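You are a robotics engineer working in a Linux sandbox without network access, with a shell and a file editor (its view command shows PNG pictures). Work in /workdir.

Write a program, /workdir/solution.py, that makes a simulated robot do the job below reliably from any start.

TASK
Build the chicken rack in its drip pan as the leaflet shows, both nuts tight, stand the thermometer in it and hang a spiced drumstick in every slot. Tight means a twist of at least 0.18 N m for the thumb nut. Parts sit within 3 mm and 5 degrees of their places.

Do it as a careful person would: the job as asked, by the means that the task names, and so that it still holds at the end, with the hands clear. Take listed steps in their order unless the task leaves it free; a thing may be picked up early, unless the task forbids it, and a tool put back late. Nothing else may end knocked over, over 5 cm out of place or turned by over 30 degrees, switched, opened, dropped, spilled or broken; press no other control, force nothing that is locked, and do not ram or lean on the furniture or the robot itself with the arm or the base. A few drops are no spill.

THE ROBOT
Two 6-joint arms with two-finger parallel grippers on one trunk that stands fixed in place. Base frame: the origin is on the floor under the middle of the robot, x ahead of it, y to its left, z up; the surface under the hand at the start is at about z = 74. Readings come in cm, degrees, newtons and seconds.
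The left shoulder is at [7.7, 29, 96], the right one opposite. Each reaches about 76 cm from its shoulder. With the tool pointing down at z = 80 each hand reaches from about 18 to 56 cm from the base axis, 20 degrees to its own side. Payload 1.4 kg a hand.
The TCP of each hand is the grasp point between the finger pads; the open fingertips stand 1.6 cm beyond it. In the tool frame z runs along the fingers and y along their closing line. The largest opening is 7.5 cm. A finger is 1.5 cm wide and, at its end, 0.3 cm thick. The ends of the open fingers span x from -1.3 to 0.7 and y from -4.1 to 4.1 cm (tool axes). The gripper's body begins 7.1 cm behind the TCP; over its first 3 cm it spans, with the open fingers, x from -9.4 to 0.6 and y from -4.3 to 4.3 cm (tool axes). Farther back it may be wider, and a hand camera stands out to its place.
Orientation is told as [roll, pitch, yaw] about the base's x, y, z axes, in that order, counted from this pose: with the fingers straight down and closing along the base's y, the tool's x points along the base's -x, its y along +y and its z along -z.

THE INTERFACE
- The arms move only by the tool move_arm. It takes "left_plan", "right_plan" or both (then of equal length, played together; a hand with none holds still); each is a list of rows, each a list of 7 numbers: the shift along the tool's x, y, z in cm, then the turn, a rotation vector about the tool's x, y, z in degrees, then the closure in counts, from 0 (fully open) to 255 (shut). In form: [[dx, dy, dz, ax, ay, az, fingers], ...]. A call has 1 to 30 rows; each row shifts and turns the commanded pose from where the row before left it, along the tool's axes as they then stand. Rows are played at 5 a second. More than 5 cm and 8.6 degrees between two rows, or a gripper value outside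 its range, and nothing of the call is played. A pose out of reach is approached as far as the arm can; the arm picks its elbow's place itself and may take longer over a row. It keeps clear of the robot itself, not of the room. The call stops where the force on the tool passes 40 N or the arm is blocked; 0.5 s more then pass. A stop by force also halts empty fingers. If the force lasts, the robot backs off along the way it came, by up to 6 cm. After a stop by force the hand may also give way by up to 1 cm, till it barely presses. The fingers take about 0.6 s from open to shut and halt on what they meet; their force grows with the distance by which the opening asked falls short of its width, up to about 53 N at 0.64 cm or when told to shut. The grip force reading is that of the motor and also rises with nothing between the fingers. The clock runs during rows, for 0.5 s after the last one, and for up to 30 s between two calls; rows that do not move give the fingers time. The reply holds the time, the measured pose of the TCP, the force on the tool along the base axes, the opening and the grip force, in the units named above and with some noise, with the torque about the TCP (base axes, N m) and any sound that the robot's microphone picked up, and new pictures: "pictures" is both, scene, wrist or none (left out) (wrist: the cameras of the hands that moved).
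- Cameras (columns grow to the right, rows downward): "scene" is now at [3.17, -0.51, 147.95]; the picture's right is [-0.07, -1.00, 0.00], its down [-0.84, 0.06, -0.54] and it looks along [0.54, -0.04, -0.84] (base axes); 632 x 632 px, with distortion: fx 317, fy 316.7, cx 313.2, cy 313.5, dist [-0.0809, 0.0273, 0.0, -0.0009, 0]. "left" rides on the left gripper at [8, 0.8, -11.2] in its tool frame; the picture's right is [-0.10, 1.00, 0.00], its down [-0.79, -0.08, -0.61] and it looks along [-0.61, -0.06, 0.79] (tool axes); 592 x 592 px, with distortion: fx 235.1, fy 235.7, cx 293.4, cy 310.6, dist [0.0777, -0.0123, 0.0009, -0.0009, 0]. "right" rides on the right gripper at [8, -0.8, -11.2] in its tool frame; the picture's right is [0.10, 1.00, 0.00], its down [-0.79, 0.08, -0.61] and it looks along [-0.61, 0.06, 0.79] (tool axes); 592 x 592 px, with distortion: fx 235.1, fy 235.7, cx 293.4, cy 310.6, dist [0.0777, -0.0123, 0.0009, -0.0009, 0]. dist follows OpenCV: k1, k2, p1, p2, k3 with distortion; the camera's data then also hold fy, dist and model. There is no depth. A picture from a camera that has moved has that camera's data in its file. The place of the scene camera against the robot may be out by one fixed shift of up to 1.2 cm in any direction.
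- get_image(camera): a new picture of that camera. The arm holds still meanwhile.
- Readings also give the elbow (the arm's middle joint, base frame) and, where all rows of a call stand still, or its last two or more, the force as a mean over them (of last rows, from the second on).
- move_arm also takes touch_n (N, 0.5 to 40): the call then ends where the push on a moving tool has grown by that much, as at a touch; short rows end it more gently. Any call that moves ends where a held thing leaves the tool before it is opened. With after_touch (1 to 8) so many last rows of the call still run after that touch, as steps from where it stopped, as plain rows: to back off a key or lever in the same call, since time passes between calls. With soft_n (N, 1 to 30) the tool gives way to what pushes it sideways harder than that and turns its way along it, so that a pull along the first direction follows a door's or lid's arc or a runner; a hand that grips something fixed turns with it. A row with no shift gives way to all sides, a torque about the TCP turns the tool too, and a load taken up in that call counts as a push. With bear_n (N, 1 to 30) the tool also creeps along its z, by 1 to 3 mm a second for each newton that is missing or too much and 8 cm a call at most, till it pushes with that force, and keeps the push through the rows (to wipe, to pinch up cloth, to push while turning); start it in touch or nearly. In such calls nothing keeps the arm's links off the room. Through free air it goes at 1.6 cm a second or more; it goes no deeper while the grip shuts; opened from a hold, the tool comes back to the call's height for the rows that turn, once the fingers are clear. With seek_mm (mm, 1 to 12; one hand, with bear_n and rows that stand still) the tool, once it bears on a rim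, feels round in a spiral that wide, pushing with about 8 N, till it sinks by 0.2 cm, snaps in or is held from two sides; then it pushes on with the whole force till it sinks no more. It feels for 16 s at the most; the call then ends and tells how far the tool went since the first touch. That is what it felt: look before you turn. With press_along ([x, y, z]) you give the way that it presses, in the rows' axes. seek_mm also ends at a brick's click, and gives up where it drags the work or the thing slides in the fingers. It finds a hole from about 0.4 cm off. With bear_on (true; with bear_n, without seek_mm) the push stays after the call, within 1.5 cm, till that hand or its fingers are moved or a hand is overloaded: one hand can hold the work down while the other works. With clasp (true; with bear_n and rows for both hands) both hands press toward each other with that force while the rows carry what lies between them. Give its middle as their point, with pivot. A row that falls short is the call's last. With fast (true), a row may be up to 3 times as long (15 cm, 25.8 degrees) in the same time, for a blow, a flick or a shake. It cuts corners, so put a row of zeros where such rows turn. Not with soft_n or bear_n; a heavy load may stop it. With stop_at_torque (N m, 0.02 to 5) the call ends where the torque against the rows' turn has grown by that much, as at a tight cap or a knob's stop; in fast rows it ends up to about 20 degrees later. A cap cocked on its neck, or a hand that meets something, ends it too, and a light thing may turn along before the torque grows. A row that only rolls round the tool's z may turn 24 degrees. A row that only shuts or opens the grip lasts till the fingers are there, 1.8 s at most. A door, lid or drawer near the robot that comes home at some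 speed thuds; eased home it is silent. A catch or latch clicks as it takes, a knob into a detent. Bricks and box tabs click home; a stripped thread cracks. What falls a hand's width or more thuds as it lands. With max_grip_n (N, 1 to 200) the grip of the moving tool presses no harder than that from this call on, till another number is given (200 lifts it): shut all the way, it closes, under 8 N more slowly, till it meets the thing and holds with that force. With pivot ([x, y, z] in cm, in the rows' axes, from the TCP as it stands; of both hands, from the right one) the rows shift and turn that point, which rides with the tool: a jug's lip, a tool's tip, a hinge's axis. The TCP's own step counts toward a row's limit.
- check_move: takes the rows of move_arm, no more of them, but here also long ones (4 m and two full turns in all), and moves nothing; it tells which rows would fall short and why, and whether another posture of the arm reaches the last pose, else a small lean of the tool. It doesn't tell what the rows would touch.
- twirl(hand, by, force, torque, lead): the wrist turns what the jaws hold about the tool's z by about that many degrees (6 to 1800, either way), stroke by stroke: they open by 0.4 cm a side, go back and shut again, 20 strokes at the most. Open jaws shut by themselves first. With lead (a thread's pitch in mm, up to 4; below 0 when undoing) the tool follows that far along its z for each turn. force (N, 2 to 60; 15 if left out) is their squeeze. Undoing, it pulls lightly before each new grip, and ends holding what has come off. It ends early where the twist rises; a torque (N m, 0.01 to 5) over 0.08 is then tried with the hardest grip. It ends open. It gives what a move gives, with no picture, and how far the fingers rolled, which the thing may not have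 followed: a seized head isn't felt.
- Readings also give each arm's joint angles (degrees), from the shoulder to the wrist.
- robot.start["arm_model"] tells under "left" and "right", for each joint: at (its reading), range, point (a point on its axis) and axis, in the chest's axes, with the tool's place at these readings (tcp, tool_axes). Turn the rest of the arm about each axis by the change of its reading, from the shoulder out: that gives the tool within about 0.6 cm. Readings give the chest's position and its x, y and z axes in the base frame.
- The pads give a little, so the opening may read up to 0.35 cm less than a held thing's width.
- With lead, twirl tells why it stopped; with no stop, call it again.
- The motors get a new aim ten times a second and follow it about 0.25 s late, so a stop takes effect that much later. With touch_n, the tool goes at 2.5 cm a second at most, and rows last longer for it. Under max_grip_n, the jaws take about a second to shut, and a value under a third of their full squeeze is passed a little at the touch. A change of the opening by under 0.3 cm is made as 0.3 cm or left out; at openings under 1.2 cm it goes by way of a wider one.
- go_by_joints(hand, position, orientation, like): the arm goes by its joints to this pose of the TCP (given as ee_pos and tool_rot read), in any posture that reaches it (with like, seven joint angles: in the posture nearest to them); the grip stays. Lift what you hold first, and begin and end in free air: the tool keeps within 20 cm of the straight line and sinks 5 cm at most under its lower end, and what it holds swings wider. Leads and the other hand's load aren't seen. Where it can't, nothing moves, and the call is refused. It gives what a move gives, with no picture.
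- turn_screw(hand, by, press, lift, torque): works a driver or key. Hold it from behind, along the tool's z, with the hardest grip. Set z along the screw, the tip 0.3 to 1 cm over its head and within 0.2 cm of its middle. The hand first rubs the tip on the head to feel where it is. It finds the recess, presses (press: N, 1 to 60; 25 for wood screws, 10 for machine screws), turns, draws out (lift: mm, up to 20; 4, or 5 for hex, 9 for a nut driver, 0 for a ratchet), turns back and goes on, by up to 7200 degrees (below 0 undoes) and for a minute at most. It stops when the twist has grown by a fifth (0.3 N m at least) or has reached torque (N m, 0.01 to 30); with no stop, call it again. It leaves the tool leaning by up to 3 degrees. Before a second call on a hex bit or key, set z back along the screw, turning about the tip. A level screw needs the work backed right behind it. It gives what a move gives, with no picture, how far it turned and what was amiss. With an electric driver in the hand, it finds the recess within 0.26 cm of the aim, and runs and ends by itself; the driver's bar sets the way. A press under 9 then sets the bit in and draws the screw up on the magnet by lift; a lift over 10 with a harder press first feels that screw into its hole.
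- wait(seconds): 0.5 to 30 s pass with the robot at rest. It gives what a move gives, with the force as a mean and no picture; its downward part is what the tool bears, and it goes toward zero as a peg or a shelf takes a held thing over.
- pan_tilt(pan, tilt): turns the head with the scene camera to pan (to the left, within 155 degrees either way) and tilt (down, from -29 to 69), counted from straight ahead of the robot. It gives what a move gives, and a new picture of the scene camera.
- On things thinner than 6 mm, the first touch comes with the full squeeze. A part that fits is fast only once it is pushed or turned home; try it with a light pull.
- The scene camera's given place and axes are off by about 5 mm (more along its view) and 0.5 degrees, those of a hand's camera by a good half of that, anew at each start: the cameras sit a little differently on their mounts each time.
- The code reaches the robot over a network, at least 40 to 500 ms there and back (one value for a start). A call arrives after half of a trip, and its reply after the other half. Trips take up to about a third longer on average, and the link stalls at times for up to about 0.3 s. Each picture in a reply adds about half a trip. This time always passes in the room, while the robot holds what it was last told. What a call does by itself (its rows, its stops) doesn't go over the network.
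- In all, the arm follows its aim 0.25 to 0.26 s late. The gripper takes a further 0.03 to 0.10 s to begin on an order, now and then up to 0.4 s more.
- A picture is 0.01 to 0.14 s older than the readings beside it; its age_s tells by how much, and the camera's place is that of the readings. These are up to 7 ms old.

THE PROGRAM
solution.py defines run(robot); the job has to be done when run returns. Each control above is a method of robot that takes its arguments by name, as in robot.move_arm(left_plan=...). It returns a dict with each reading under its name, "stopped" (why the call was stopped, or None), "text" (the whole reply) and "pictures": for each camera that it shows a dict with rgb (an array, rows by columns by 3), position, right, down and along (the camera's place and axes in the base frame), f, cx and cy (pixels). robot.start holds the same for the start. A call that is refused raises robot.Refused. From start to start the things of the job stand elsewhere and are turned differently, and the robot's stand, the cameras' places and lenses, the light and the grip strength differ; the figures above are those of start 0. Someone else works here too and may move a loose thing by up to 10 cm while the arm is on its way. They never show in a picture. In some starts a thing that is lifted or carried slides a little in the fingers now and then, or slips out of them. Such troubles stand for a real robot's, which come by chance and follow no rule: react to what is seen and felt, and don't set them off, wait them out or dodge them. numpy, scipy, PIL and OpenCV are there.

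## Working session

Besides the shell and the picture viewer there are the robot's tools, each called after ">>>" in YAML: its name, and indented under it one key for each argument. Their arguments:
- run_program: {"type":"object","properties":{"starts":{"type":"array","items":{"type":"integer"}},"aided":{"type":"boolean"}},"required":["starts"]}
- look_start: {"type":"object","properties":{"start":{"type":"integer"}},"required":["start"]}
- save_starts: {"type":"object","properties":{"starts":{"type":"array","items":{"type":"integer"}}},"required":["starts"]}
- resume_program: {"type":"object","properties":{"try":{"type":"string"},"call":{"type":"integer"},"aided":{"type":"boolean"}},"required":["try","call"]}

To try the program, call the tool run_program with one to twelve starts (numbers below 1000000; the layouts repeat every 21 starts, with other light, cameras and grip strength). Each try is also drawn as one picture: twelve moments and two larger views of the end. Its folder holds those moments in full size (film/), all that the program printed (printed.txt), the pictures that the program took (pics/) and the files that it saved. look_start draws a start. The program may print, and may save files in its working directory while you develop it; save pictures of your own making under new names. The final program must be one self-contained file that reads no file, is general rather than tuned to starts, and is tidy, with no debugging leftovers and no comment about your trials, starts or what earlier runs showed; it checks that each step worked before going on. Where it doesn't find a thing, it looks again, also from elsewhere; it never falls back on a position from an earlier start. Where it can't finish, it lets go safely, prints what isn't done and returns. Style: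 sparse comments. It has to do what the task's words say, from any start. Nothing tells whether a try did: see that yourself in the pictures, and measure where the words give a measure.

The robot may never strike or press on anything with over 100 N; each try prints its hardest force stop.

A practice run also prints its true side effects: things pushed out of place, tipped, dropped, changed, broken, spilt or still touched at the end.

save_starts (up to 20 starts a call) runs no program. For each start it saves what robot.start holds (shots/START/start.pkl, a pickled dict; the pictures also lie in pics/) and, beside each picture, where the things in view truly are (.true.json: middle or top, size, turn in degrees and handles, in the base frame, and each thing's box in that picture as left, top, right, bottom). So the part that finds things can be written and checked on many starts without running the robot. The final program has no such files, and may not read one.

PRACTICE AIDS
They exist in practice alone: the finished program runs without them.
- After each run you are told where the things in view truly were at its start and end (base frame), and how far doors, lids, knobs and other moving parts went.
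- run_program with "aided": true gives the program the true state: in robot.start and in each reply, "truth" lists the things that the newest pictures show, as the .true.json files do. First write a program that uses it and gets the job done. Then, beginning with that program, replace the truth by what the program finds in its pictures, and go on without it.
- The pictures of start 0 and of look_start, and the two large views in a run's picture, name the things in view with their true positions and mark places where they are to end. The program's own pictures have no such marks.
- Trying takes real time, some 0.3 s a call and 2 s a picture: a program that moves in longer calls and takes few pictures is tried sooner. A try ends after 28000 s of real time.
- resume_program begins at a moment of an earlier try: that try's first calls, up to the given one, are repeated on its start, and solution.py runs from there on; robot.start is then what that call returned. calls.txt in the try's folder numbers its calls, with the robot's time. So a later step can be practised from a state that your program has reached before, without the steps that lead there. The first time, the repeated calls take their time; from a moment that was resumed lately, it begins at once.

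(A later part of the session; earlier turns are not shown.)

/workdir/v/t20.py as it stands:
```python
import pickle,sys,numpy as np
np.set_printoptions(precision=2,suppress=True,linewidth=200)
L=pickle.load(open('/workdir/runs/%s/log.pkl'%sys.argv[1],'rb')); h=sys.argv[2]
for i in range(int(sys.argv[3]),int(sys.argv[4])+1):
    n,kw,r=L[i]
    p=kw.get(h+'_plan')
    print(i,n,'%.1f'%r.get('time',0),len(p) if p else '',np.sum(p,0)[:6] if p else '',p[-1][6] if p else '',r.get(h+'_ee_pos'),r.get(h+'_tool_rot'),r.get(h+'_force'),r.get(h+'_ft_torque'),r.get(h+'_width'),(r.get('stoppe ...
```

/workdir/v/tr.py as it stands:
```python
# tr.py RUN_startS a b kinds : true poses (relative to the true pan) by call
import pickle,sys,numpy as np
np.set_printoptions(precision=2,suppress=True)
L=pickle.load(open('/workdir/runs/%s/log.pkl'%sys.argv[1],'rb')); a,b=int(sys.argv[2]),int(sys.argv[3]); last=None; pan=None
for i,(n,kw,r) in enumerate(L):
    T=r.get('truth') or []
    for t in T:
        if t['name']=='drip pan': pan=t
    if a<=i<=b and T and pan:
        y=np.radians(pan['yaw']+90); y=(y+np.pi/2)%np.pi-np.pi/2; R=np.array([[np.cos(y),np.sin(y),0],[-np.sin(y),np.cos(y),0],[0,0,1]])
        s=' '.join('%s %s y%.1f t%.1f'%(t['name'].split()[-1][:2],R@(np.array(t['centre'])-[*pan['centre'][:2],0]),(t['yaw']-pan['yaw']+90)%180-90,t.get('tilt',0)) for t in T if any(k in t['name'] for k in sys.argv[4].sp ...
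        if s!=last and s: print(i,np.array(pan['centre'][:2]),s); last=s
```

```bash
cd /workdir; sed -n 1,480p src/f_world.py
```

```text
# ---------------------------------------------------------------- what is known of the room

PLAY_SD = np.array([0.06, 0.06, 0.07, 0.12, 0.12, 0.1])
SLACK = np.array([0.15, 0.08, 0.06, 0.07, 0.1, 0.08])
ARM_ERRORS = {
    'offset': (0, [1.0, 1.0, 1.0, 1.8, 1.8, 1.8]),
    'play': (0, PLAY_SD),
    'slack': (SLACK, 0.7 * SLACK),
    'sag': ([0, 0.04, 0.05, 0.5, 0.5, 0], [0, 0.04, 0.05, 0.3, 0.3, 0]),
    'base': (0, [0.5, 0.5, 0.4, 0.6, 0.6, 0.1]),
    'mount': (0, [0.2, 0.2, 0.35, 0.25, 0.25, 0.25]),
}
HEAD_SD = np.array([0.6, 0.6, 0.9, 0.5, 0.5, 0.5])
SEEN, SURE = 0.45, 0.75
FAINT = {'block': 0.6}
PAD = 0.8 * Z
ROUND = ('nut', 'thermometer', 'drumstick')
MASS = {'pan': 0, 'upright': 0.15, 'brace': 0.1, 'rail': 0.4, 'drumstick': 0.08, 'thermometer': 0.03, 'nut': 0.01,
        'block': 0.08}
BALANCE = {'upright': 4.5, 'drumstick': -1.9, 'thermometer': 3.3}


def twist(x):
    return pose(x[:3], turn(x[3:]))


def twist_of(T):
    return np.r_[T[:3, 3], turn_of(T)]


def adjoint(T):
    A = np.zeros((6, 6))
    A[:3, :3] = A[3:, 3:] = T[:3, :3]
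    A[:3, 3:] = np.radians(np.cross(T[:3, 3], T[:3, :3].T).T)
    return A


def tool_pose(reply, hand):
    return pose(reply[hand + '_ee_pos'], rolled(*reply[hand + '_tool_rot']) @ DOWN)


def lying(shift, spin):
    return np.array([shift, shift, 0.02, 0.05, 0.05, spin])


def whole(thing, apart):
    """The pan for a part that sits in it, unless that part is to be taken by itself."""
    return thing.parent if isinstance(thing.parent, Thing) and thing not in apart else thing


class Thing:
    def __init__(self, kind, slot):
        self.kind, self.shape, self.slot = kind, SHAPES[kind], slot
        self.local = np.eye(4)
        self.parent = None
        self.known = self.lost = self.done = False


class Match:
    """The edge points of one thing in one picture."""

    def __init__(self, thing, shape, points, relative, J):
        self.thing, self.shape, self.points, self.relative, self.J = thing, shape, points, relative, J
        self.share = self.firm = 0.0

    def linearise(self, view, x):
        M = self.relative @ twist(x)
        P = apply(M, self.points[:, :3])
        self.uv, D = view.slope(P)
        D = D @ M[:3, :3]
        piece = np.einsum('nij,nj->ni', D, self.points[:, 3:6])
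        normal = unit(piece[:, ::-1] * [1, -1])
        outward = np.einsum('nij,nj->ni', D, self.points[:, 6:9])
        self.normal = normal * np.where((normal * outward).sum(1) < 0, -1, 1)[:, None]
        self.length = np.minimum(np.linalg.norm(piece, axis=1) / 4, 1)
        self.flow = np.concatenate([D, np.radians(np.cross(self.points[:, None, :3], D))], 2)
        self.A = np.einsum('ni,nij->nj', self.normal, self.flow)
        self.noise = np.hypot(0.6, self.shape.rough * view.f[0] / P[:, 2])

    def spread(self, cov):
        return np.sqrt(np.maximum(np.einsum('ni,ij,nj->n', self.A, cov, self.A), 0))

    def measure(self, view, reach):
        """Normal equations for the pose; a common outward bias of the edges is left free."""
        reach = np.maximum(reach, 2.5 * self.noise)
        offset, clear = view.find_edges(self.uv, self.normal, self.points[:, 9], reach)
        scale = np.maximum(self.noise, reach / 3)
        weight = self.length * clear / (1 + (offset / scale / 1.5) ** 2) ** 2 / (1.3 * scale) ** 2
        self.good = (abs(offset) < 1.8 * self.noise) & (clear > 0.2)
        ways = self.length[:, None] * (self.normal @ circle(16)[:8, :2].T) ** 2
        self.share = self.length @ self.good / self.length.sum()
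        self.firm = min(self.share, 0.1 + ((self.good @ ways + 0.7) / (ways.sum(0) + 0.7)).min())
        A = np.c_[self.A, 0.7 * self.noise]
        H, g = A.T @ (weight[:, None] * A), A.T @ (weight * offset)
        k = H[:6, 6] / (H[6, 6] + 1)
        return H[:6, :6] - np.outer(k, H[6, :6]), g[:6] - k * g[6]


class World:
    """One Kalman filter over the errors of the arms and cameras and the poses of all things."""

    def __init__(self, start):
        self.size = 0
        self.rng = np.random.default_rng(0)
        self.slots = {(h, part): self.reserve() for h in HANDS for part in ARM_ERRORS}
        self.slots['head'] = self.reserve()
        counts = {'upright': 2, 'nut': 2, 'board': 2, 'drumstick': 2 * len(SLOTS)}
        self.things = [Thing(kind, self.reserve()) for kind in SHAPES for _ in range(counts.get(kind, 1))]
        self.x = np.zeros(self.size)
        sd = np.zeros(self.size)
        sd[self.slots['head']] = HEAD_SD
        self.q, self.told, self.width, self.mount = {}, {}, {}, {}
        self.side = {h: np.zeros(6) for h in HANDS}
        for h in HANDS:
            for part, prior in ARM_ERRORS.items():
                self.x[self.slots[h, part]], sd[self.slots[h, part]] = prior
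        self.P = np.diag(sd ** 2)
        self.read(start)
        self.aim, self.adrift = dict(self.told), set()
        self.head = camera_pose(start['pictures']['scene'])
        for h in HANDS:
            self.mount[h] = inv(self.told[h]) @ camera_pose(start['pictures'][h])

    def reserve(self):
        self.size += 6
        return slice(self.size - 6, self.size)

    def all(self, kind):
        return [t for t in self.things if t.kind == kind]

    def one(self, kind):
        return self.all(kind)[0]

    def held(self, hand):
        return next((t for t in self.things if t.known and t.parent == hand), None)

    def read(self, reply):
        for h in HANDS:
            self.note(h, tool_pose(reply, h), np.delete(np.array(reply[h + '_joint angles'], float), 2), 0.3)
            self.width[h] = float(reply[h + '_width'])

    def note(self, hand, T, q, weight):
        """Takes in the tool's pose as read, with joint angles that count by the given weight."""
        F, trust = forward(hand, q), np.array([4, 4, 4, 1, 1, 1])
        J = jacobian(hand, q, F[:3, 3]) * trust[:, None]
        q = q + np.linalg.solve(J.T @ J + weight * np.eye(6), J.T @ (gap(F, T) * trust))
        if hand in self.q:
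            moved = np.maximum(abs(q - self.q[hand]) - 0.06, 0)
            self.shake(hand, moved / 3 + moved.max() / 15)
            self.side[hand] = np.clip(self.side[hand] + (q - self.q[hand]) / (SLACK + 0.05), -1, 1)
        self.q[hand], self.told[hand] = q, T

    def shake(self, hand, amount):
        keep, i = np.exp(-amount * np.ones(6)), self.slots[hand, 'play']
        self.x[i] *= keep
        self.P[i] *= keep[:, None]
        self.P[:, i] *= keep
        self.P[i, i] += np.diag((1 - keep ** 2) * PLAY_SD ** 2)

    def torque(self, hand, q):
        load = self.held(hand)
        return weight_torque(hand, q) + (MASS[load.kind] * self.burden(hand, q) if load else 0)

    def burden(self, hand, q):
        """The joints' torques for each kilogram of what the hand holds."""
        load = self.held(hand)
        return force_torque(hand, q, -9.81 * Z, apply(load.local, BALANCE.get(load.kind, 0) * Z)) if load else np.zeros(6)

    def error(self, hand, part):
        return self.x[self.slots[hand, part]]

    def joint_error(self, hand, q, side=None):
        return (self.error(hand, 'offset') + self.error(hand, 'play') + self.error(hand, 'sag') * self.torque(hand, q)
                - self.error(hand, 'slack') * (self.side[hand] if side is None else side))

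    def base(self, hand):
        return pose(shoulder(hand)) @ twist(self.error(hand, 'base')) @ pose(-shoulder(hand))

    def joints(self, hand):
        return self.q[hand] + self.joint_error(hand, self.q[hand])

    def frame(self, what):
        """The pose of a thing, a hand or the room, and how it hangs on the state."""
        if isinstance(what, Thing):
            return self.attached(self.frame(what.parent), what.local, what.slot)
        J = np.zeros((6, self.size))
        if what is None:
            return np.eye(4), J
        q = self.joints(what)
        T = forward(what, q)
        own = np.kron(np.eye(2), T[:3, :3].T) @ jacobian(what, q, T[:3, 3])
        J[:, self.slots[what, 'offset']] = J[:, self.slots[what, 'play']] = own
        J[:, self.slots[what, 'sag']] = own * self.torque(what, q)
        J[:, self.slots[what, 'slack']] = -own * self.side[what]
        J[:, self.slots[what, 'base']] = adjoint(inv(T) @ pose(shoulder(what)))
        return self.base(what) @ T, J

    @staticmethod
    def attached(frame, local, slot):
        J = adjoint(inv(local)) @ frame[1]
        J[:, slot] += np.eye(6)
        return frame[0] @ local, J

    def camera(self, name):
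        if name == 'scene':
            i = self.slots['head']
            return self.attached(self.frame(None), self.head @ twist(self.x[i]), i)
        i = self.slots[name, 'mount']
        return self.attached(self.frame(name), self.mount[name] @ twist(self.x[i]), i)

    def pose(self, what):
        if isinstance(what, Thing):
            return self.pose(what.parent) @ what.local
        return np.eye(4) if what is None else self.base(what) @ forward(what, self.joints(what))

    def relative(self, thing, to):
        (T, J), (B, K) = self.frame(thing), self.frame(to)
        return inv(B) @ T, J - adjoint(inv(T) @ B) @ K

    def doubt(self, thing, to, point=(0, 0, 0)):
        """Standard deviations, in base axes, of where a point of the thing is against another frame."""
        J = self.pose(thing)[:3, :3] @ (adjoint(inv(pose(point))) @ self.relative(thing, to)[1])[:3]
        return np.sqrt(np.diag(J @ self.P @ J.T))

    def put(self, thing, T, sd, parent=None):
        thing.local, thing.parent, thing.known = inv(self.pose(parent)) @ T, parent, True
        self.P[thing.slot] = 0
        self.P[:, thing.slot] = 0
        self.loosen(thing, sd)

    def loosen(self, thing, sd, axes=np.eye(3), about=None):
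        """Adds doubt along and about the given axes, which stand at the thing's origin or at a given point."""
        T = self.pose(thing)
        A = adjoint(inv(T) @ pose(T[:3, 3] if about is None else about, axes)) * np.asarray(sd, float)
        self.P[thing.slot, thing.slot] += A @ A.T

    def hand_over(self, thing, parent):
        local, J = self.relative(thing, parent)
        self.P[thing.slot] = J @ self.P
        self.P[:, thing.slot] = self.P @ J.T
        thing.local, thing.parent = local, parent

    def respin(self, thing, spin):
        """Turns the frame of a thing that looks the same after that turn."""
        A = adjoint(inv(spin))
        self.P[thing.slot] = A @ self.P[thing.slot]
        self.P[:, thing.slot] = self.P[:, thing.slot] @ A.T
        thing.local = thing.local @ spin

    def assume(self, thing, miss, sd):
        """Takes it as measured that miss(the thing's pose in its parent) is zero."""
        r = np.asarray(miss(thing.local), float)
        J = np.zeros((len(r), self.size))
        J[:, thing.slot] = np.array([miss(thing.local @ twist(1e-3 * e)) - r for e in np.eye(6)]).T * 1e3
        K = self.P @ J.T @ np.linalg.inv(J @ self.P @ J.T + np.diag(np.square(sd)))
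        self.correct(-K @ r, K @ J @ self.P)

    def correct(self, change, gained):
        self.P -= (gained + gained.T) / 2
        self.x += change
        for t in self.things:
            t.local = t.local @ twist(change[t.slot])

    def state(self):
        return self.x.copy(), self.P.copy(), [t.local for t in self.things]

    def restore(self, state):
        self.x[:], self.P[:] = state[:2]
        for t, local in zip(self.things, state[2]):
            t.local = local

    def unsettle(self, thing, size, jump=0.0):
        """Allows for a slide of about that size in the fingers or on the ground, from a random start."""
        T, sd = pose(self.pose(thing)[:3, 3]), lying(1, min(40 / thing.shape.extent, 12)) * [1, 1, 0, 0, 0, 1]
        if thing.parent in HANDS:
            T, sd = self.pose(thing.parent) @ pose(PAD), np.array([1, 0.15, 1, 2, 12, 2])
            sd[3:] *= 2.5 if thing.kind in ROUND else 1
        elif thing.parent:
            sd = np.array([1, 1, 1, 4, 4, 4])
        own = inv(self.pose(thing)) @ T
        thing.local = thing.local @ twist(twist_of(own @ twist(self.rng.normal(size=6) * sd * jump) @ inv(own)))
        self.loosen(thing, sd * size, T[:3, :3], T[:3, 3])

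    def overlap(self, thing):
        """How deep the edges of a thing lie in other things."""
        P = apply(self.pose(thing), thing.shape.edges[:, :3])
        others = [t for t in self.things if t.known and thing not in (t, t.parent)]
        return -min(t.shape.distance(apply(inv(self.pose(t)), P), np.zeros(len(P))).min(initial=0) for t in others)

    def match(self, views, things, skip=(), search=True):
        """Fits what is in sight to the pictures; gives, for each whole and each of the things, the edges found and sought."""
        sums = collections.defaultdict(lambda: np.zeros(2))
        for view in views:
            for m in self.then(view).see(view, skip, search):
                sums[whole(m.thing, things)] += math.sqrt(m.length.sum()) * np.array([m.firm, FAINT.get(m.thing.kind, 1)])
        return sums

    def follow(self, views, things, tries=(0.1, 0.1, 0.2, 0.2, 0.3, 0.3, 0.5, 0.5, 0.8, 0.8)):
        """Gives the share of edges found for what is in sight; the given things are sought nearby if they fit badly."""
        for thing in things:
            self.unsettle(thing, 0.02)
        before = self.state()
        seen = {t: found / sought for t, (found, sought) in self.match(views, things).items() if sought > 2.5}
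        doubtful = [t for t in things if seen.get(t, 1) < SURE]
        if doubtful:
            self.restore(before)
            self.match(views, things, [t for t in self.things if t in doubtful or t.parent in doubtful])
        for thing in doubtful:
            before, first, others = self.state(), thing.local, [t for t in self.things if whole(t, doubtful) is not thing]
            found, shown = self.match(views, doubtful, others)[thing] + [0, 1e-9]
            best, sunk = (found / shown + 0.06, self.state()), self.overlap(thing) + 0.05
            for k, size in enumerate(tries):
                if best[0] < SURE + 0.04:
                    self.restore(before)
                    self.unsettle(thing, size, size * (k % 2))
                    self.match(views[::-1 if k % 2 else 1], doubtful, others)
                    state, slide = self.state(), norm(gap(first, thing.local, apply(inv(first), PAD))[:3])
                    found, sought = self.match(views, doubtful, others, False)[thing]
                    score = (found + 0.2 * max(shown - sought, 0)) / max(shown, sought, 2.5)
                    score -= 0.05 * (size + min(slide, 2) * (thing.parent in HANDS)) + 0.7 * max(self.overlap(thing) - sunk, 0)
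                    if score > max(best[0], SEEN):
                        best = score, state
            self.restore(best[1])
            seen[thing] = best[0]
        return seen

    def choose(self, views, thing, poses):
        """Gives a thing the one of several poses that fits best; the first is the likeliest beforehand."""
        before, others, results = self.state(), [t for t in self.things if t is not thing], []
        for T in poses:
            self.restore(before)
            self.put(thing, T, np.array([0.1, 0.15, 0.08, 1, 0.3, 0.7]), thing.parent)
            found, sought = self.match(views, [thing], others)[thing]
            results.append((found / max(sought, 2.5) + 0.02 * (not results), self.state()))
        say('  choose', np.array([r[0] for r in results]))  # DEV
        self.restore(max(results, key=lambda result: result[0])[1])

    def then(self, view):
        """The same room, with the arms as they stood for that picture."""
        past = copy.copy(self)
        past.q, past.side, past.width, past.head = view.readings
        return past

    def view(self, camera, picture):
        view = View(camera, picture)
        if camera == 'scene':
            self.head = view.told
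        else:
            self.note(camera, view.told @ inv(self.mount[camera]), self.q[camera], 0.1)
        view.readings = dict(self.q), dict(self.side), dict(self.width), self.head
        return view

    def hidden(self, camera, eye, P, but=None):
        out = self.behind_robot(camera, eye, P)
        for t in self.things:
            if t.known and t is not but:
                B = inv(self.pose(t))
                out |= t.shape.hides(apply(B, eye), apply(B, P))
        return out

    def behind_robot(self, camera, eye, P):
        out = STAND.hides(eye, P, 1.0 * (camera == 'scene'))
        for h in HANDS:
            T, (_, points, axes) = self.pose(h), chain(h, self.joints(h))
            grow = 0.1 if h == camera else 0.4
            out |= gripper_shape(round(self.width[h], 1)).hides(apply(inv(T), eye), apply(inv(T), P), grow)
            if h != camera:
                balls, D = arm_balls(h, points, axes) - eye, P - eye
                t = np.clip(balls @ D.T / (D * D).sum(1), 0, 1)
                out |= (np.linalg.norm(t[..., None] * D - balls[:, None], axis=2) < ARM_RADII[:, None]).any(0)
        return out

    def matches(self, view, skip):
        C, K = self.camera(view.camera)
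        found = []
        for t in self.things:
            if t.known and t not in skip and (t.kind != 'table' or view.camera == 'scene'):
                T, J = self.frame(t)
                M = inv(C) @ T
                E = t.shape.outline(inv(M)[:3, 3])
                E = E[view.inside(apply(M, E[:, :3]))]
                ends = view.project(apply(M, E[:, :3] + E[:, 3:6])) - view.project(apply(M, E[:, :3]))
                share = np.clip(np.linalg.norm(ends, axis=1) / 2.5, 1e-3, 1)
                E[:, 3:6] /= share[:, None]
                E = E[np.diff(np.floor(np.cumsum(share)), prepend=0) > 0]
                found.append(Match(t, t.shape, E, M, J - adjoint(inv(M)) @ K))
        if not found:
            return []
        hidden = self.hidden(view.camera, C[:3, 3], np.vstack([apply(C @ m.relative, m.points[:, :3]) for m in found]))
        for m, mask in zip(found, np.split(hidden, np.cumsum([len(m.points) for m in found]))):
            m.points = m.points[~mask]
        return [m for m in found if len(m.points) >= 8]

    def see_fingers(self, view):
        """Learns from the open fingers in the picture how a hand's camera sits on its mount."""
        hand, i = view.camera, self.slots[view.camera, 'mount']
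        mount, shape = self.mount[hand] @ twist(self.x[i]), gripper_shape(OPEN)
        J = np.zeros((6, self.size))
        J[:, i] = -adjoint(mount)
        match = Match(None, shape, np.c_[shape.edges[:, :9], shape.edges[:, 12]], inv(mount), J)
        self.fit(view, [match], 0.6)
        return match.firm

    def see(self, view, skip=(), search=True):
        matches = self.matches(view, skip)
        if matches:
            self.fit(view, matches, 0.4, search)
        return matches

    def fit(self, view, matches, enough, search=True):
        J = np.vstack([m.J for m in matches])
        jitter = []
        for m in matches:
            P = m.points[:, :3]
            shift = 0.3 * m.shape.rough + 0.15 * norm(apply(m.relative, P.mean(0))) / view.f[0]
            A = adjoint(pose(P.mean(0))) * np.repeat([shift, math.degrees(shift / (norm(P.std(0)) + 0.5))], 3)
            jitter.append(A @ A.T)
        S = J @ self.P @ J.T + block_diag(*jitter)
        blocks = [slice(6 * k, 6 * k + 6) for k in range(len(matches))]
        x, eye = np.zeros(len(S)), np.eye(len(S))

        def solve(x, reach, use):
            H, g = np.zeros_like(S), np.zeros(len(S))
            for m, i in zip(matches, blocks):
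                m.linearise(view, x[i])
                own, pull = m.measure(view, np.full(len(m.points), reach))
                if use(m):
                    H[i, i], g[i] = own, pull + own @ x[i]
            cov = np.linalg.solve(eye + S @ H, S)
            return cov @ g, cov, H

        # First the errors that shift the whole picture, then those of single things.
        x = self.search(view, matches, blocks, x, S) if search else x
        own = {m: self.P[m.thing.slot, m.thing.slot] if m.thing else S for m in matches}
        steady = [m for m in matches if not search or np.mean(m.spread(own[m])) < 3] or matches
        for reach in (6, 4, 3):
            x, cov, _ = solve(x, reach, lambda m: m in steady and (reach > 3 or m.share > 0.25))
        for m, i in zip(matches, blocks):
            if m not in steady:
                x = self.search(view, [m], [i], x, cov)
        for reach in (4, 3, 2.2):
            x, _, _ = solve(x, reach, lambda m: True)
        for reach in (2, 1.8):
            x, _, H = solve(x, reach, lambda m: m.firm > enough)
        if sum(m.length.sum() * (m.share - enough) for m in matches) > 0:
            G = self.P @ J.T
            self.correct(G @ np.linalg.solve(S, x), G @ np.linalg.solve(eye + H @ S, H) @ G.T)
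        else:
            for m in matches:
                m.firm = min(m.firm, enough)

    def search(self, view, matches, blocks, start, cov):
        """A random search, narrowing round by round, for the likely errors that lay the edges on the picture's."""
        values, vectors = np.linalg.eigh((cov + cov.T) / 2)
        root = vectors * np.sqrt(np.maximum(values, 0))
        for m, i in zip(matches, blocks):
            m.linearise(view, start[i])
        flow = np.vstack([m.flow @ root[i] for m, i in zip(matches, blocks)])
        pick = self.rng.permutation(len(flow))[:350]
        uv, normal, length, look = (np.concatenate(v)[pick] for v in zip(
            *[(m.uv, m.normal, m.length, m.points[:, 9]) for m in matches]))
        _, sizes, ways = np.linalg.svd(np.einsum('ni,nij->nj', normal, flow[pick]), full_matrices=False)
        sizes = sizes[:8] / math.sqrt(len(pick))
        sizes = sizes[sizes > 0.6]
        if not len(sizes):
            return start
        ways = ways[:len(sizes)]
        flow = (flow[pick] @ ways.T).reshape(-1, len(sizes))
        weights = (field_weights(normal, look) * (length / length.sum())[:, None]).astype(np.float32).ravel()
        best = np.zeros((1, len(sizes)))
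        for blur, step in ((5, 99), (5, 6), (2.5, 4), (2.5, 2), (1.2, 1.5), (1.2, 0.7)):
            blur = min(blur, 5 if sizes[0] > 5 else 2.5 if sizes[0] > 2 else 1.2)
            steps = self.rng.normal(size=(400, len(sizes))) * np.minimum(1.2, step / sizes / math.sqrt(len(sizes)))
            tries = np.r_[best, best[self.rng.integers(len(best), size=400)] + steps]
            seen = view.at(view.edge_field(blur), uv + (tries @ flow.T).reshape(len(tries), -1, 2))
            score = seen.reshape(len(tries), -1) @ weights - 0.004 * (tries ** 2).sum(1)
            best = tries[np.argsort(-score)[:12]]
        return start + root @ ways.T @ best[0]
```

```bash
cd /workdir; python v/tr.py 034_start6 136 152 brace,upright | cut -c1-150; for s in 25:135 45:135 51:170 43:162 54:125 46:178; do echo == $s; python v/tr.py 034_start${s%:*} ${s#*:} $((${s#*:}+14)) brace | cut -c1-150; done; cat src/h_motion.py
```

```text
136 [43.4 -1.7] up [-13.42   0.07  82.6 ] y0.0 t0.0 up [13.52 -0.08 82.6 ] y0.0 t0.0 br [ 0.11  0.09 77.3 ] y0.0 t3.0
137 [43.4 -1.7] up [-13.42   0.07  82.6 ] y0.0 t0.0 up [13.52 -0.08 82.6 ] y0.0 t0.0 br [ 0.1  -0.01 77.3 ] y0.0 t2.0
140 [43.4 -1.7] up [-13.42   0.07  82.6 ] y0.0 t0.0 up [13.52 -0.08 82.6 ] y0.0 t0.0 br [ 0.09 -0.11 77.1 ] y-1.0 t1.0
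141 [43.4 -1.7] up [-13.42   0.07  82.6 ] y0.0 t0.0 up [13.52 -0.08 82.6 ] y0.0 t0.0 br [ 0.09 -0.11 76.8 ] y-1.0 t6.0
142 [43.4 -1.7] up [-13.42   0.07  82.6 ] y0.0 t0.0 up [13.52 -0.08 82.6 ] y0.0 t0.0 br [ 0.1  -0.01 76.8 ] y-1.0 t6.0
143 [43.4 -1.7] up [-13.42   0.07  82.6 ] y0.0 t0.0 up [13.52 -0.08 82.6 ] y0.0 t0.0 br [ 0.07 -0.21 76.8 ] y-1.0 t3.0
== 25:135
135 [36.1 -5.2] br [-0.08  0.12 77.1 ] y0.0 t2.0
136 [36.1 -5.2] br [-0.08  0.12 77.  ] y0.0 t2.0
137 [36.1 -5.2] br [-0.1   0.02 77.2 ] y-1.0 t2.0
140 [36.1 -5.2] br [ 0.08 -0.12 77.  ] y-1.0 t1.0
141 [36.1 -5.2] br [ 0.1  -0.02 76.8 ] y-1.0 t7.0
142 [36.1 -5.2] br [ 0.12  0.08 76.2 ] y0.0 t0.0
143 [36.1 -5.2] br [ 0.1  -0.02 76.2 ] y0.0 t0.0
== 45:135
135 [ 44.9 -10.4] br [-0.11  0.09 76.9 ] y0.0 t2.0
137 [ 44.9 -10.4] br [-0.09 -0.11 77.  ] y-1.0 t3.0
139 [ 44.9 -10.4] br [-0.09 -0.11 77.1 ] y-1.0 t3.0
140 [ 44.9 -10.4] br [ 0.11 -0.09 77.1 ] y-1.0 t3.0
141 [ 44.9 -10.4] br [ 0.01 -0.1  76.8 ] y-1.0 t3.0
142 [ 44.9 -10.4] br [ 0.1   0.01 76.2 ] y0.0 t0.0
143 [ 44.9 -10.4] br [ 0.11 -0.09 76.2 ] y0.0 t0.0
== 51:170
170 [46.1 -5.3] br [-0.1 -0.  77.2] y0.0 t2.0
173 [46.1 -5.3] br [-0.1  0.1 77.1] y0.0 t3.0
176 [46.1 -5.3] br [-0.1 -0.  76.4] y0.0 t1.0
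177 [46.1 -5.3] br [-0.1 -0.  76.2] y0.0 t0.0
== 43:162
162 [44.7 -5. ] br [-0.1 -0.1 76.9] y-1.0 t3.0
163 [44.7 -5. ] br [-0.1  0.  77.1] y0.0 t2.0
166 [44.7 -5. ] br [-0.1  0.  77.2] y0.0 t2.0
167 [44.7 -5. ] br [-0.1 -0.1 76.5] y-1.0 t0.0
168 [44.7 -5. ] br [-0.1 -0.1 76.2] y0.0 t0.0
169 [44.7 -5. ] br [-0.1 -0.1 76.2] y-1.0 t0.0
170 [44.7 -5. ] br [ 0.  -0.1 76.2] y-1.0 t0.0
171 [44.7 -5. ] br [-0.1 -0.1 76.2] y-1.0 t0.0
== 54:125
125 [38.7 -1.9] br [-0.1  0.1 77.1] y0.0 t2.0
127 [38.7 -1.9] br [-0.1 -0.  77.3] y0.0 t2.0
129 [38.7 -1.9] br [-0.1 -0.  77.2] y0.0 t2.0
130 [38.7 -1.9] br [-0.1  0.1 76.4] y0.0 t0.0
131 [38.7 -1.9] br [-0.1 -0.  76.2] y0.0 t0.0
132 [38.7 -1.9] br [-0.1  0.1 76.2] y0.0 t0.0
133 [38.7 -1.9] br [-0.1 -0.  76.2] y0.0 t0.0
== 46:178
178 [38.6 -6.4] br [ 0.03  0.2  77.2 ] y1.0 t2.0
179 [38.6 -6.4] br [-0.09  0.11 77.3 ] y1.0 t2.0
182 [38.6 -6.4] br [-0.09  0.11 77.4 ] y0.0 t2.0
183 [38.6 -6.4] br [-0.09  0.11 76.5 ] y0.0 t0.0
184 [38.6 -6.4] br [-0.09  0.11 76.2 ] y0.0 t0.0
186 [38.6 -6.4] br [-0.1   0.01 76.2 ] y0.0 t0.0

# ---------------------------------------------------------------- moving

# By how many degrees a joint trails its aim: friction, its growth with the load, sag, a bias, and ripples of friction and bias.
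DRAG = np.r_[0.38, 0.44, 0.42, 0.57, 0.65, 0.74, 0, 0.14, 0.14, 0.08, 0.19, 0, 0, -0.02, -0.03, -0.01, -0.09, 0, np.zeros(18)]
DRAG_SD = np.outer([0.08, 0.02, 0.015, 0.08, 0.07, 0.09], [0.8, 1, 1.3, 1.2, 1, 1.2]).ravel()
STRETCHED = 46  # with a straighter elbow the arm follows its aim unsteadily
RUN_UP = 0.7
STIFFNESS = np.radians([80, 80, 80, 10, 10, 10])
LEVER = np.radians([45, 45, 35, 24, 18, 10])
MARGIN = 3.0
SWAY = 1.0


class Trouble(Exception):
    """A step did not work and has to be tried afresh."""


class Dropped(Trouble):
    """The fingers no longer press on what they held."""


def eased(n):
    return 0.5 - 0.5 * np.cos(np.linspace(0, math.pi, n + 1)[1:])


class Arm:
    """Moves one arm between true poses, allowing for its errors and for the friction of its soft joints."""

    def __init__(self, robot, world, hand):
        self.robot, self.world, self.hand = robot, world, hand
        self.other = HANDS[hand == 'left']
        self.closure = self.floor = 0
        self.drag, self.drag_doubt = np.r_[DRAG, 0], np.diag(np.r_[DRAG_SD, 0] ** 2)
        self.mishaps = []
        self.reply = robot.start

    @property
    def q(self):
        return self.world.joints(self.hand)

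    @property
    def aim(self):
        return self.world.aim[self.hand]

    @property
    def tool(self):
        return self.world.pose(self.hand)

    @property
    def load(self):
        return self.world.held(self.hand)

    @property
    def width(self):
        return self.world.width[self.hand]

    @property
    def force(self):
        return np.array(self.reply[self.hand + '_force'])

    def solve(self, T):
        return inverse(self.hand, inv(self.world.base(self.hand)) @ T)

    def balls(self, hand, postures, own):
        T, points, axes = chain(hand, np.asarray(postures))
        centres = np.concatenate([arm_balls(hand, points, axes),
                                  own[:, :3] @ T[:, :3, :3].transpose(0, 2, 1) + T[:, None, :3, 3]], 1)
        return apply(self.world.base(hand), centres.reshape(-1, 3)), np.tile(np.r_[ARM_RADII, own[:, 3]], len(T))

    def clearance(self, postures, width=None, skip=(), load=None, apart=1.5, enough=MARGIN + 1):
        """The least room about the arm and its load at each posture."""
        own = gripper_shape(round(self.width if width is None else width, 1)).balls
        if load:
            own = np.r_[own, np.c_[apply(load.local, load.shape.balls[:, :3]), load.shape.balls[:, 3]]]
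        P, r = self.balls(self.hand, postures, own)
        room = STAND.distance(P, r + enough + 1)
        room = np.minimum(np.maximum(room - 1, np.minimum(room, r + 0.55)), P[:, 2] - self.floor)
        room.reshape(len(postures), -1)[:, :3] = ARM_RADII[:3] + enough
        for t in self.world.things:
            if t.known and t not in skip and t.parent != self.hand:
                room = t.shape.distance(apply(inv(self.world.pose(t)), P), room)
        if apart:
            Q, s = self.balls(self.other, [self.world.joints(self.other)], gripper_shape(OPEN).balls[::2])
            room = np.minimum(room, (cdist(P, Q) - s - apart).min(1))
        return (room - r).reshape(len(postures), -1).min(1)

    def wariness(self, postures):
        """A cost for postures near those in which something went wrong."""
        return sum(2 * np.exp(-np.linalg.norm((postures - q) * LEVER, axis=-1) / 9) for q in self.mishaps)

    def route(self, goal):
        """Postures that lead to the goal by straight moves of the joints, clear of everything."""
        ends, rng = np.array([self.q, goal]), self.world.rng
        room, ups, care = self.clearance(ends, load=self.load), forward(self.hand, ends)[:, 2, :3], 1.0

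        def free(a, b):
            Q = np.linspace(a, b, 2 + int(norm((b - a) * LEVER) / 1.5))
            if self.load and cdist(forward(self.hand, Q)[:, 2, :3], ups).sum(1).max() > norm(ups[0] - ups[1]) + SWAY / care:
                return False
            away = np.linalg.norm((Q[:, None] - ends) * LEVER, axis=2)
            need = (np.minimum(0.7 * room, room - 0.1) + 0.12 * care * away).min(1)
            return (self.clearance(Q, load=self.load) >= np.minimum(need, MARGIN * care)).all()

        def nearest(tree, q):
            return min(tree, key=lambda branch: norm((branch[-1] - q) * LEVER))

        if free(*ends):
            return [goal]
        trees = [[[ends[0]]], [[goal]]]
        for i in range(3000):
            mine, other, care = trees[i % 2], trees[1 - i % 2], max(0.25, 1 - i / 1500)
            aim = ends[0] + rng.random() * (goal - ends[0]) + rng.normal([0, -15, -5, 0, 0, 0], 8 + i % 121 / 4)
            if i % 6 < 2:
                aim = inverse(self.hand, shifted(forward(self.hand, mine[rng.integers(len(mine))][-1]), rng.normal([-6, 0, 3], 4)))
            branch = nearest(mine, aim)
            step = np.clip(aim, *LIMITS.T) - branch[-1]
            q = branch[-1] + step * min(1, rng.choice([5, 12, 30]) / (norm(step * LEVER) + 1e-6))
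            if free(branch[-1], q):
                mine.append(branch + [q])
                rest = nearest(other, q)
                if free(q, rest[-1]):
                    path, short = (mine[-1] + rest[::-1])[::-1 if i % 2 else 1], []
                    while len(path) > 1:
                        path = path[next(k for k in range(len(path) - 1, 0, -1) if k == 1 or free(path[0], path[k])):]
                        short.append(path[0])
                    return short
        raise Trouble('no free way for the %s arm' % self.hand)

    def call(self, control, **arguments):
        """Tells whether the arm fell short of its command."""
        try:
            self.reply = getattr(self.robot, control)(**arguments)
        except self.robot.Refused as refusal:
            raise Trouble(str(refusal)) from None
        self.world.read(self.reply)
        stopped, short = self.reply['stopped'], 'out of reach' in self.reply['text']
        if stopped or short:
            self.world.adrift = set(HANDS)
            self.world.aim.update({h: tool_pose(self.reply, h) for h in (HANDS if stopped else [self.hand])})
        if stopped:
            raise (Dropped if 'left the tool' in stopped else Trouble)(stopped)
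        return short

    def rebase(self):
        """After a stop the commanded pose is not known, so it is set anew to the pose as read."""
        position, orientation, joints = (self.reply[self.hand + key] for key in ('_ee_pos', '_tool_rot', '_joint angles'))
        aim = tool_pose(self.reply, self.hand)
        with contextlib.suppress(Trouble):
            if not self.call('go_by_joints', hand=self.hand, position=position, orientation=orientation, like=joints):
                self.world.aim[self.hand] = aim
                self.world.adrift.discard(self.hand)

    def play(self, aims, rest=0, **options):
        """Commands these poses in rows that are rounded as the robot rounds them, so that no error builds up."""
        if self.hand in self.world.adrift and aims:
            self.rebase()
        rows, before = [], self.aim
        for T in aims:
            step = gap(before, T)
            for left in range(1 + int(max(norm(step[:3]) / 4.9, norm(step[3:]) / 8.5) / (3 if options.get('fast') else 1)), 0, -1):
                rows.append(np.round(twist_of(inv(before) @ T) / left, 2))
                before = before @ twist(rows[-1])
        rows += [np.zeros(6)] * rest
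        for k in range(0, len(rows), 30):
            plan = [[*map(float, row), self.closure] for row in rows[k:k + 30]]
            if self.call('move_arm', **{self.hand + '_plan': plan}, **options):
                if norm(gap(self.aim, before) / np.repeat([1, 5], 3)) > 2.5:
                    raise Trouble('the %s arm fell short' % self.hand)
                break
            self.world.aim[self.hand] = functools.reduce(np.matmul, map(twist, rows[k:k + 30]), self.aim)

    def lead(self, q, side):
        """How the lead of the aim over each joint, as it slides to that side, depends on the drag."""
        burden = self.world.burden(self.hand, q) / STIFFNESS
        own = weight_torque(self.hand, q) / STIFFNESS
        terms = side, side * abs(own + self.drag[-1] * burden), own, np.ones(6), side, np.ones(6)
        return np.c_[np.hstack([np.diag(term) for term in terms]), -burden]

    def expect(self, mass):
        self.drag_doubt[-1] = self.drag_doubt[:, -1] = 0
        self.drag[-1], self.drag_doubt[-1, -1] = mass, (0.4 * mass) ** 2

    def learn(self, moved, run):
        """Updates the drag after a free move; run is how far each joint went since it last turned round."""
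        keep = np.r_[np.ones(24), np.tile(np.exp(-abs(moved) / 25 - abs(moved).max() / 80 - 0.1 * (run != 0)), 2), 1]
        self.drag *= keep
        P = self.drag_doubt * np.outer(keep, keep) + np.diag((1 - keep ** 2) * np.r_[DRAG_SD, 0] ** 2)
        slid = (abs(run) > 0.9 * RUN_UP) & (self.q[2] > 36)
        H = self.lead(self.world.q[self.hand], np.sign(run))[slid]
        trail = (inverse(self.hand, self.aim) - inverse(self.hand, self.world.told[self.hand]))[slid]
        surprise, weight = trail - H @ self.drag, np.linalg.inv(H @ P @ H.T + 0.15 ** 2 * np.eye(len(H)))
        untouched = surprise @ weight @ surprise < 30
        untouched or say('  touched %.0f' % (surprise @ weight @ surprise), surprise, self.force, self.q[2].round())  # DEV
        K = P @ H.T @ weight * untouched
        self.drag += K @ np.clip(surprise, -0.7, 0.7)
        self.drag[:-1] = np.clip(self.drag[:-1], DRAG - 4 * DRAG_SD, DRAG + 4 * DRAG_SD)
        self.drag_doubt = P - K @ H @ P

    def follow(self, path, rest=1, push=None, point=(0, 0, 0), **options):
        """Leads the joints through true postures, one for each row; a push, even of nought, means that it may touch."""
        world, hand = self.world, self.hand
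        start, before, slack = world.q[hand], self.q, world.side[hand]
        frame = world.told[hand] @ inv(forward(hand, start))
        side, run, aims = np.zeros(6), np.zeros(6), []
        for true, force in zip(path, np.zeros((len(path), 3)) + (0 if push is None else push)):
            step, before = true - before, true
            run = np.where(run * step < 0, 0, run) + step
            side, slack = np.clip(side + step / 0.08, -1, 1), np.clip(slack + step / 0.05, -1, 1)
            q = true - world.joint_error(hand, true, slack)
            aim = q + self.lead(q, side) @ self.drag + force_torque(hand, q, force, point) / STIFFNESS
            aims.append(frame @ forward(hand, np.clip(aim, LIMITS[:, 0] - 2.5, LIMITS[:, 1] + 2.5)))
        self.play(aims, rest, **options)
        self.learn(world.q[hand] - start, run * (push is None and hand not in world.adrift))

    def travel(self, goal):
        start = self.q
        for q in self.route(goal):
            rows = max(abs(q - start).max() / 4.5, norm((q - start) * LEVER) / 2.8)
            stops = np.linspace(start, q, 2 + int(rows / 22))
            for a, b in zip(stops, stops[1:]):
                self.follow([a + t * (b - a) for t in eased(3 + int(rows / (len(stops) - 1)))], 0)
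            start = q

    def glide(self, goal, pace=0.7, push=None, point=(0, 0, 0)):
        """A slow straight move of the tool."""
        A, B = self.tool @ pose(point), goal @ pose(point)
        way = gap(A, B)
        steps = eased(3 + int(max(norm(way[:3]), norm(way[3:]) / 6) / pace))
        path = self.solve(np.array([between(A, B, t) @ inv(pose(point)) for t in steps]))
        if spare(path).min() < -5 and norm(gap(self.world.base(self.hand) @ forward(self.hand, np.clip(path[-1], *LIMITS.T)), goal)[:3]) > 1.2:
            raise Trouble('that is beyond the reach of the %s arm' % self.hand)
        self.follow(path, 1, push, point)

    def shift(self, way):
        """Moves the tool straight, as far along the way as the arm reaches."""
        goals = np.array([shifted(self.tool, t * way) for t in np.linspace(1, 0.2, 9)])
        self.glide(goals[np.argmax(np.minimum(spare(self.solve(goals)).min(1), -3))])

    def rates(self, point):
        return jacobian(self.hand, self.q, apply(forward(self.hand, self.q), point))

    def settle(self, goal, point, within, along=Z, tries=5):
        """Corrects by as few joints as will do, until a point of the tool lies on the given line through its goal."""
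        scale = np.eye(6)
        scale[:2, 2] = -along[:2] / along[2]
        scale /= np.array(within)[:, None] * (1 + 1.5 * ramp(self.q[2], STRETCHED + 4, STRETCHED - 4))
        first = abs(scale @ gap(self.tool, goal, point)).max()
        for k in range(tries):
            miss, J = scale @ gap(self.tool, goal, point), scale @ self.rates(point)
            if abs(miss).max() < 1 + 0.1 * k:
                break
            steps = [np.linalg.solve(J.T @ J + np.diag(reluctance), J.T @ miss)
                     for reluctance in itertools.product((0.1, 1e9), repeat=6)]
            scatter = 0.1 * np.linalg.norm(J, axis=0) * [1, 1.6, 2, 1.2, 1, 1] + 0.15
            self.nudge(min(steps, key=lambda s: norm(np.r_[miss - J @ s, scatter[abs(s) > 1e-3], 0.2 * s])))
        return first

    def nudge(self, step):
        """A joint sticks in a short step, so it takes a run-up from the side from which it came last."""
        goal = self.q + step * min(1, 4 / (abs(step).max() + 1e-9))
        short = (abs(step) > 1e-3) & (abs(step) < RUN_UP)
        start = np.where(short, goal - np.copysign(RUN_UP + 0.5 * abs(step), self.world.side[self.hand]), self.q)
        self.follow([start] * (2 if short.any() else 0) + [start + t * (goal - start) for t in eased(3)])

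    def dip(self, depth, point):
        """Lowers a point of the tool by the shoulder alone, so that no other joint slips."""
        step = -depth / self.rates(point)[2, 1] * np.eye(6)[1]
        self.follow([self.q + t * step for t in eased(4)], 1, 0 * Z)

    def stir(self, goal, point, size, force, swing=0):
        """Bears down lightly on a point of the tool and leads it round a growing spiral, turning to and fro."""
        give = 0.573 * (self.rates(point)[2] ** 2 / STIFFNESS).sum()
        t = np.linspace(0.1, 1, 27)
        u = t[:, None] * (Rz(1080 * t + self.world.rng.uniform(0, 360)) @ X)
        u = np.r_[u, [0.3 * u[-1], 0 * Z]]
        push = force * np.cross(Z, u) * np.sign(size) - min(1.3 + 0.3 / give, 6) * Z
        turns = Rz(swing * np.sin(np.linspace(0, 2 * math.pi, len(u))))
        path = [pose(apply(goal, point) + v * size, R @ goal[:3, :3]) @ inv(pose(point)) for v, R in zip(u, turns)]
        self.follow(self.solve(np.array(path)), 1, push, point)

    def press(self, force, point=PAD):
        """Holds the posture and gives that force; with none, nothing springs when the fingers open."""
        self.follow([self.q], 0, force, point)

    def jaws(self, width, force=200):
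        self.closure = int(np.clip(round(255 * (1 - width / OPEN)), 0, 255))
        self.play([], 1, max_grip_n=force)
```

```bash
cd /workdir; v/lg 034_start6 102 104 150; v/py v/t20.py 034_start6 left 139 147;  v/py v/t20.py 034_start44 left 141 149; v/py v/t20.py 034_start25 left 139 146; grep -n "brace" src/c_parts.py src/i_grasp.py src/g_find.py; grep -n "CHEEK\|FOOT\|FLOOR" src/c_parts.py | head
```

```text
 102 see rl 0.10 0.02 | pa 0.88 0.01/0.0 | up 0.94 0.07/0.2 [0.01 -0.11 -0.]
 102 left [-0.04 -0.05 -0.02] [-0.01 -0.04 0.01] [-0.02 -0.06 -0.01]
 102 STEP the brace 232.1 204.1
 102 PLAN brace 1s left w 1.2 2.8 at [55. 44. 76.] q [-16. 58. 72. 27. 86. -8.] to [49. -1. 78.] q [37. 63. 58. 43. 106. 43.] cost 1.4 1.2 5.0
 104 touched 32 [0.02 -0.15 0.28 0.04 -1.03 0.09] [1.5 -0.9 0.3] 100.0
139 get_image 0.0    None None None None None 
140 move_arm 313.9 7 [ 1.69  0.6   2.41 -2.11  3.81  3.06] 255 [49.27, -0.59, 78.24] [1.3, -23.5, 7.6] [-2.6, 1.4, 0.6] [0.03, -0.14, 0.02] 1.12 
141 move_arm 315.2 1 [0. 0. 0. 0. 0. 0.] 200 [49.24, -0.57, 78.17] [1.2, -23.1, 7.7] [-2.5, 1.7, 0.0] [0.0, -0.05, 0.01] 1.63 
142 move_arm 318.1 10 [-1.12  0.18 -1.7   1.87 -1.55 -1.29] 200 [49.23, -0.23, 78.33] [0.5, -23.0, 8.3] [1.8, -2.1, -1.1] [-0.02, 0.04, -0.01] 1.63 
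143 move_arm 321.1 10 [ 1.47 -1.03  1.56 -3.1   0.78  0.69] 200 [49.09, -1.15, 78.13] [1.5, -23.0, 8.1] [-3.0, 2.7, 0.2] [-0.03, 0.01, 0.0] 1.63 
144 move_arm 323.8 9 [-1.4   0.55 -1.62  3.07 -0.7  -0.15] 200 [49.2, -0.62, 78.28] [0.9, -22.8, 7.9] [1.5, -2.4, 0.2] [0.02, -0.01, 0.03] 1.63 
145 move_arm 324.8 1 [ 0.27 -0.13  0.34 -0.69  0.18 -0.02] 200 [49.1, -0.64, 78.22] [1.0, -22.8, 7.8] [1.1, -0.7, -0.1] [0.04, -0.02, 0.01] 1.63 
146 move_arm 325.9 1 [0. 0. 0. 0. 0. 0.] 169 [49.14, -0.62, 78.21] [1.0, -22.8, 7.9] [0.7, 0.6, -0.8] [-0.03, -0.01, 0.0] 2.53 
147 move_arm 328.8 10 [-1.36 -0.2  -5.68 -0.   -1.61 -0.64] 169 [48.01, -0.83, 82.66] [1.4, -22.7, 7.9] [1.1, 0.3, -0.3] [-0.04, -0.04, -0.02] 2.53 
141 move_arm 299.4 6 [0.83 0.27 0.45 0.54 1.42 0.01] 255 [43.81, -6.66, 79.14] [-2.5, -29.7, -0.6] [0.0, -0.4, -0.9] [0.03, -0.07, 0.0] 1.13 
142 move_arm 301.4 6 [-1.16 -0.58 -1.22  0.92 -2.24  0.4 ] 255 [43.8, -6.66, 79.22] [-2.4, -29.8, -0.7] [-0.1, 0.8, -1.1] [0.0, -0.05, 0.0] 1.13 
143 move_arm 303.9 8 [ 1.33  0.7   1.81 -1.63  5.32  1.72] 255 [44.03, -6.76, 78.97] [-1.5, -27.5, -1.5] [-2.8, 2.3, 4.3] [-0.02, -0.34, 0.06] 1.13 
144 move_arm 306.4 1 [0. 0. 0. 0. 0. 0.] 200 [44.01, -6.71, 79.07] [-1.1, -27.7, -1.6] [0.1, 0.4, -0.3] [0.04, 0.06, 0.03] 1.54 
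145 move_arm 309.7 12 [ 0.64  0.92  0.52 -0.19  0.69  0.1 ] 200 [44.03, -6.54, 78.85] [-2.0, -26.7, -1.3] [-0.9, -1.4, 7.8] [0.09, -0.02, 0.08] 1.54 
146 move_arm 312.7 11 [-0.35 -1.91 -0.73 -0.77 -1.56 -0.97] 200 [43.85, -6.89, 78.85] [0.0, -26.4, -2.3] [-2.6, 3.8, 2.5] [0.0, -0.01, -0.11] 1.54 
147 move_arm 315.5 10 [-1.61  0.43 -1.63  2.91 -0.89 -1.79] 200 [44.11, -6.64, 79.02] [-1.4, -26.5, -1.3] [1.8, -1.6, 2.0] [0.08, 0.04, -0.08] 1.54 
148 move_arm 316.5 1 [ 0.    0.09  0.06 -1.22 -0.12  1.56] 200 [44.07, -6.65, 79.0] [-1.3, -26.6, -1.5] [0.2, 0.1, -0.7] [-0.01, -0.01, 0.01] 1.54 
149 move_arm 317.7 1 [0. 0. 0. 0. 0. 0.] 172 [44.07, -6.64, 79.0] [-1.3, -26.6, -1.5] [-0.5, 0.2, -0.4] [0.01, -0.01, 0.01] 2.45 
139 get_image 0.0    None None None None None 
140 move_arm 283.5 8 [ 0.87  0.4   1.68 -1.15  2.39 -0.97] 255 [41.32, -5.66, 79.12] [-3.4, -27.4, 11.3] [-2.1, 2.7, 1.7] [0.04, -0.21, -0.05] 1.12 
141 move_arm 284.6 1 [0. 0. 0. 0. 0. 0.] 200 [41.29, -5.5, 78.59] [-3.5, -26.4, 11.7] [-1.2, 1.2, -0.7] [0.04, -0.02, -0.01] 1.62 
142 move_arm 286.9 8 [-1.19  0.15 -1.71  2.38 -1.39  0.19] 200 [41.34, -5.21, 78.87] [-4.1, -26.7, 11.3] [1.4, -2.4, -0.3] [0.0, -0.01, 0.03] 1.62 
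143 move_arm 289.6 10 [ 1.69 -1.05  1.49 -2.77  0.72  0.77] 200 [41.26, -6.0, 78.56] [-2.9, -26.3, 11.0] [-2.1, 3.2, 0.2] [-0.01, 0.03, 0.01] 1.62 
144 move_arm 291.4 6 [-1.61  0.47 -1.57  2.92 -0.53 -0.76] 200 [41.33, -5.65, 78.73] [-3.6, -26.4, 11.0] [1.2, -1.8, -1.6] [-0.04, 0.04, -0.02] 1.62 
145 move_arm 292.3 1 [ 0.53 -0.01  0.57 -1.01  0.27  0.49] 200 [41.27, -5.69, 78.67] [-3.6, -26.3, 11.0] [0.5, -1.3, -0.4] [0.0, -0.01, 0.06] 1.62 
146 move_arm 293.4 1 [0. 0. 0. 0. 0. 0.] 169 [41.24, -5.72, 78.67] [-3.6, -26.3, 10.9] [0.1, -0.3, -0.1] [0.02, -0.02, 0.0] 2.52 
src/c_parts.py:64:def brace_shape():
src/c_parts.py:171:SHAPES = {'pan': pan_shape(), 'upright': upright_shape(), 'brace': brace_shape(), 'rail': rail_shape(),
src/i_grasp.py:23:    'brace': [((x, 0, 0.1), Y, 1.2, [1.1, 1.3], x / 3) for x in (0, 3, 6, 9)],
src/i_grasp.py:40:    return [pose(R=Rz(a) @ Rx(b)) for a in (0, 180) for b in ((0, 90, 180, 270) if kind == 'brace' else (0,))]
src/g_find.py:12:    'brace': ('grey', 180, [pose(0.6 * Z)]),
5:FLOOR = 0.4
7:FOOT = 1.2
8:CHEEK = 2.2
31:    s.block(-15.8, 15.8, -7.8, 7.8, 0, FLOOR - 0.05)
36:            s.box(a * SPAN - 1.8, a * SPAN + 1.8, b * 5.08, b * 5.44, FLOOR, SEAT, DARK)
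38:                s.box(a * SPAN + c * 1.48, a * SPAN + c * 1.82, b * 1.48, b * 5.42, FLOOR, SEAT, DARK)
49:    s.plate(-1.4, 1.4, -5, 5, 0, FOOT)
51:    s.corners(rectangle(-0.5, 0.5, -1.1, 1.1), CHEEK, SHOULDER - 0.4, METAL)
52:    s.block(-0.5, 0.5, -1.1, 1.1, FOOT, SHOULDER - 0.4)
57:            s.plate(a * 0.5, a * 1.4, b * 0.7, b * 1.1, FOOT, CHEEK, ANY)
```

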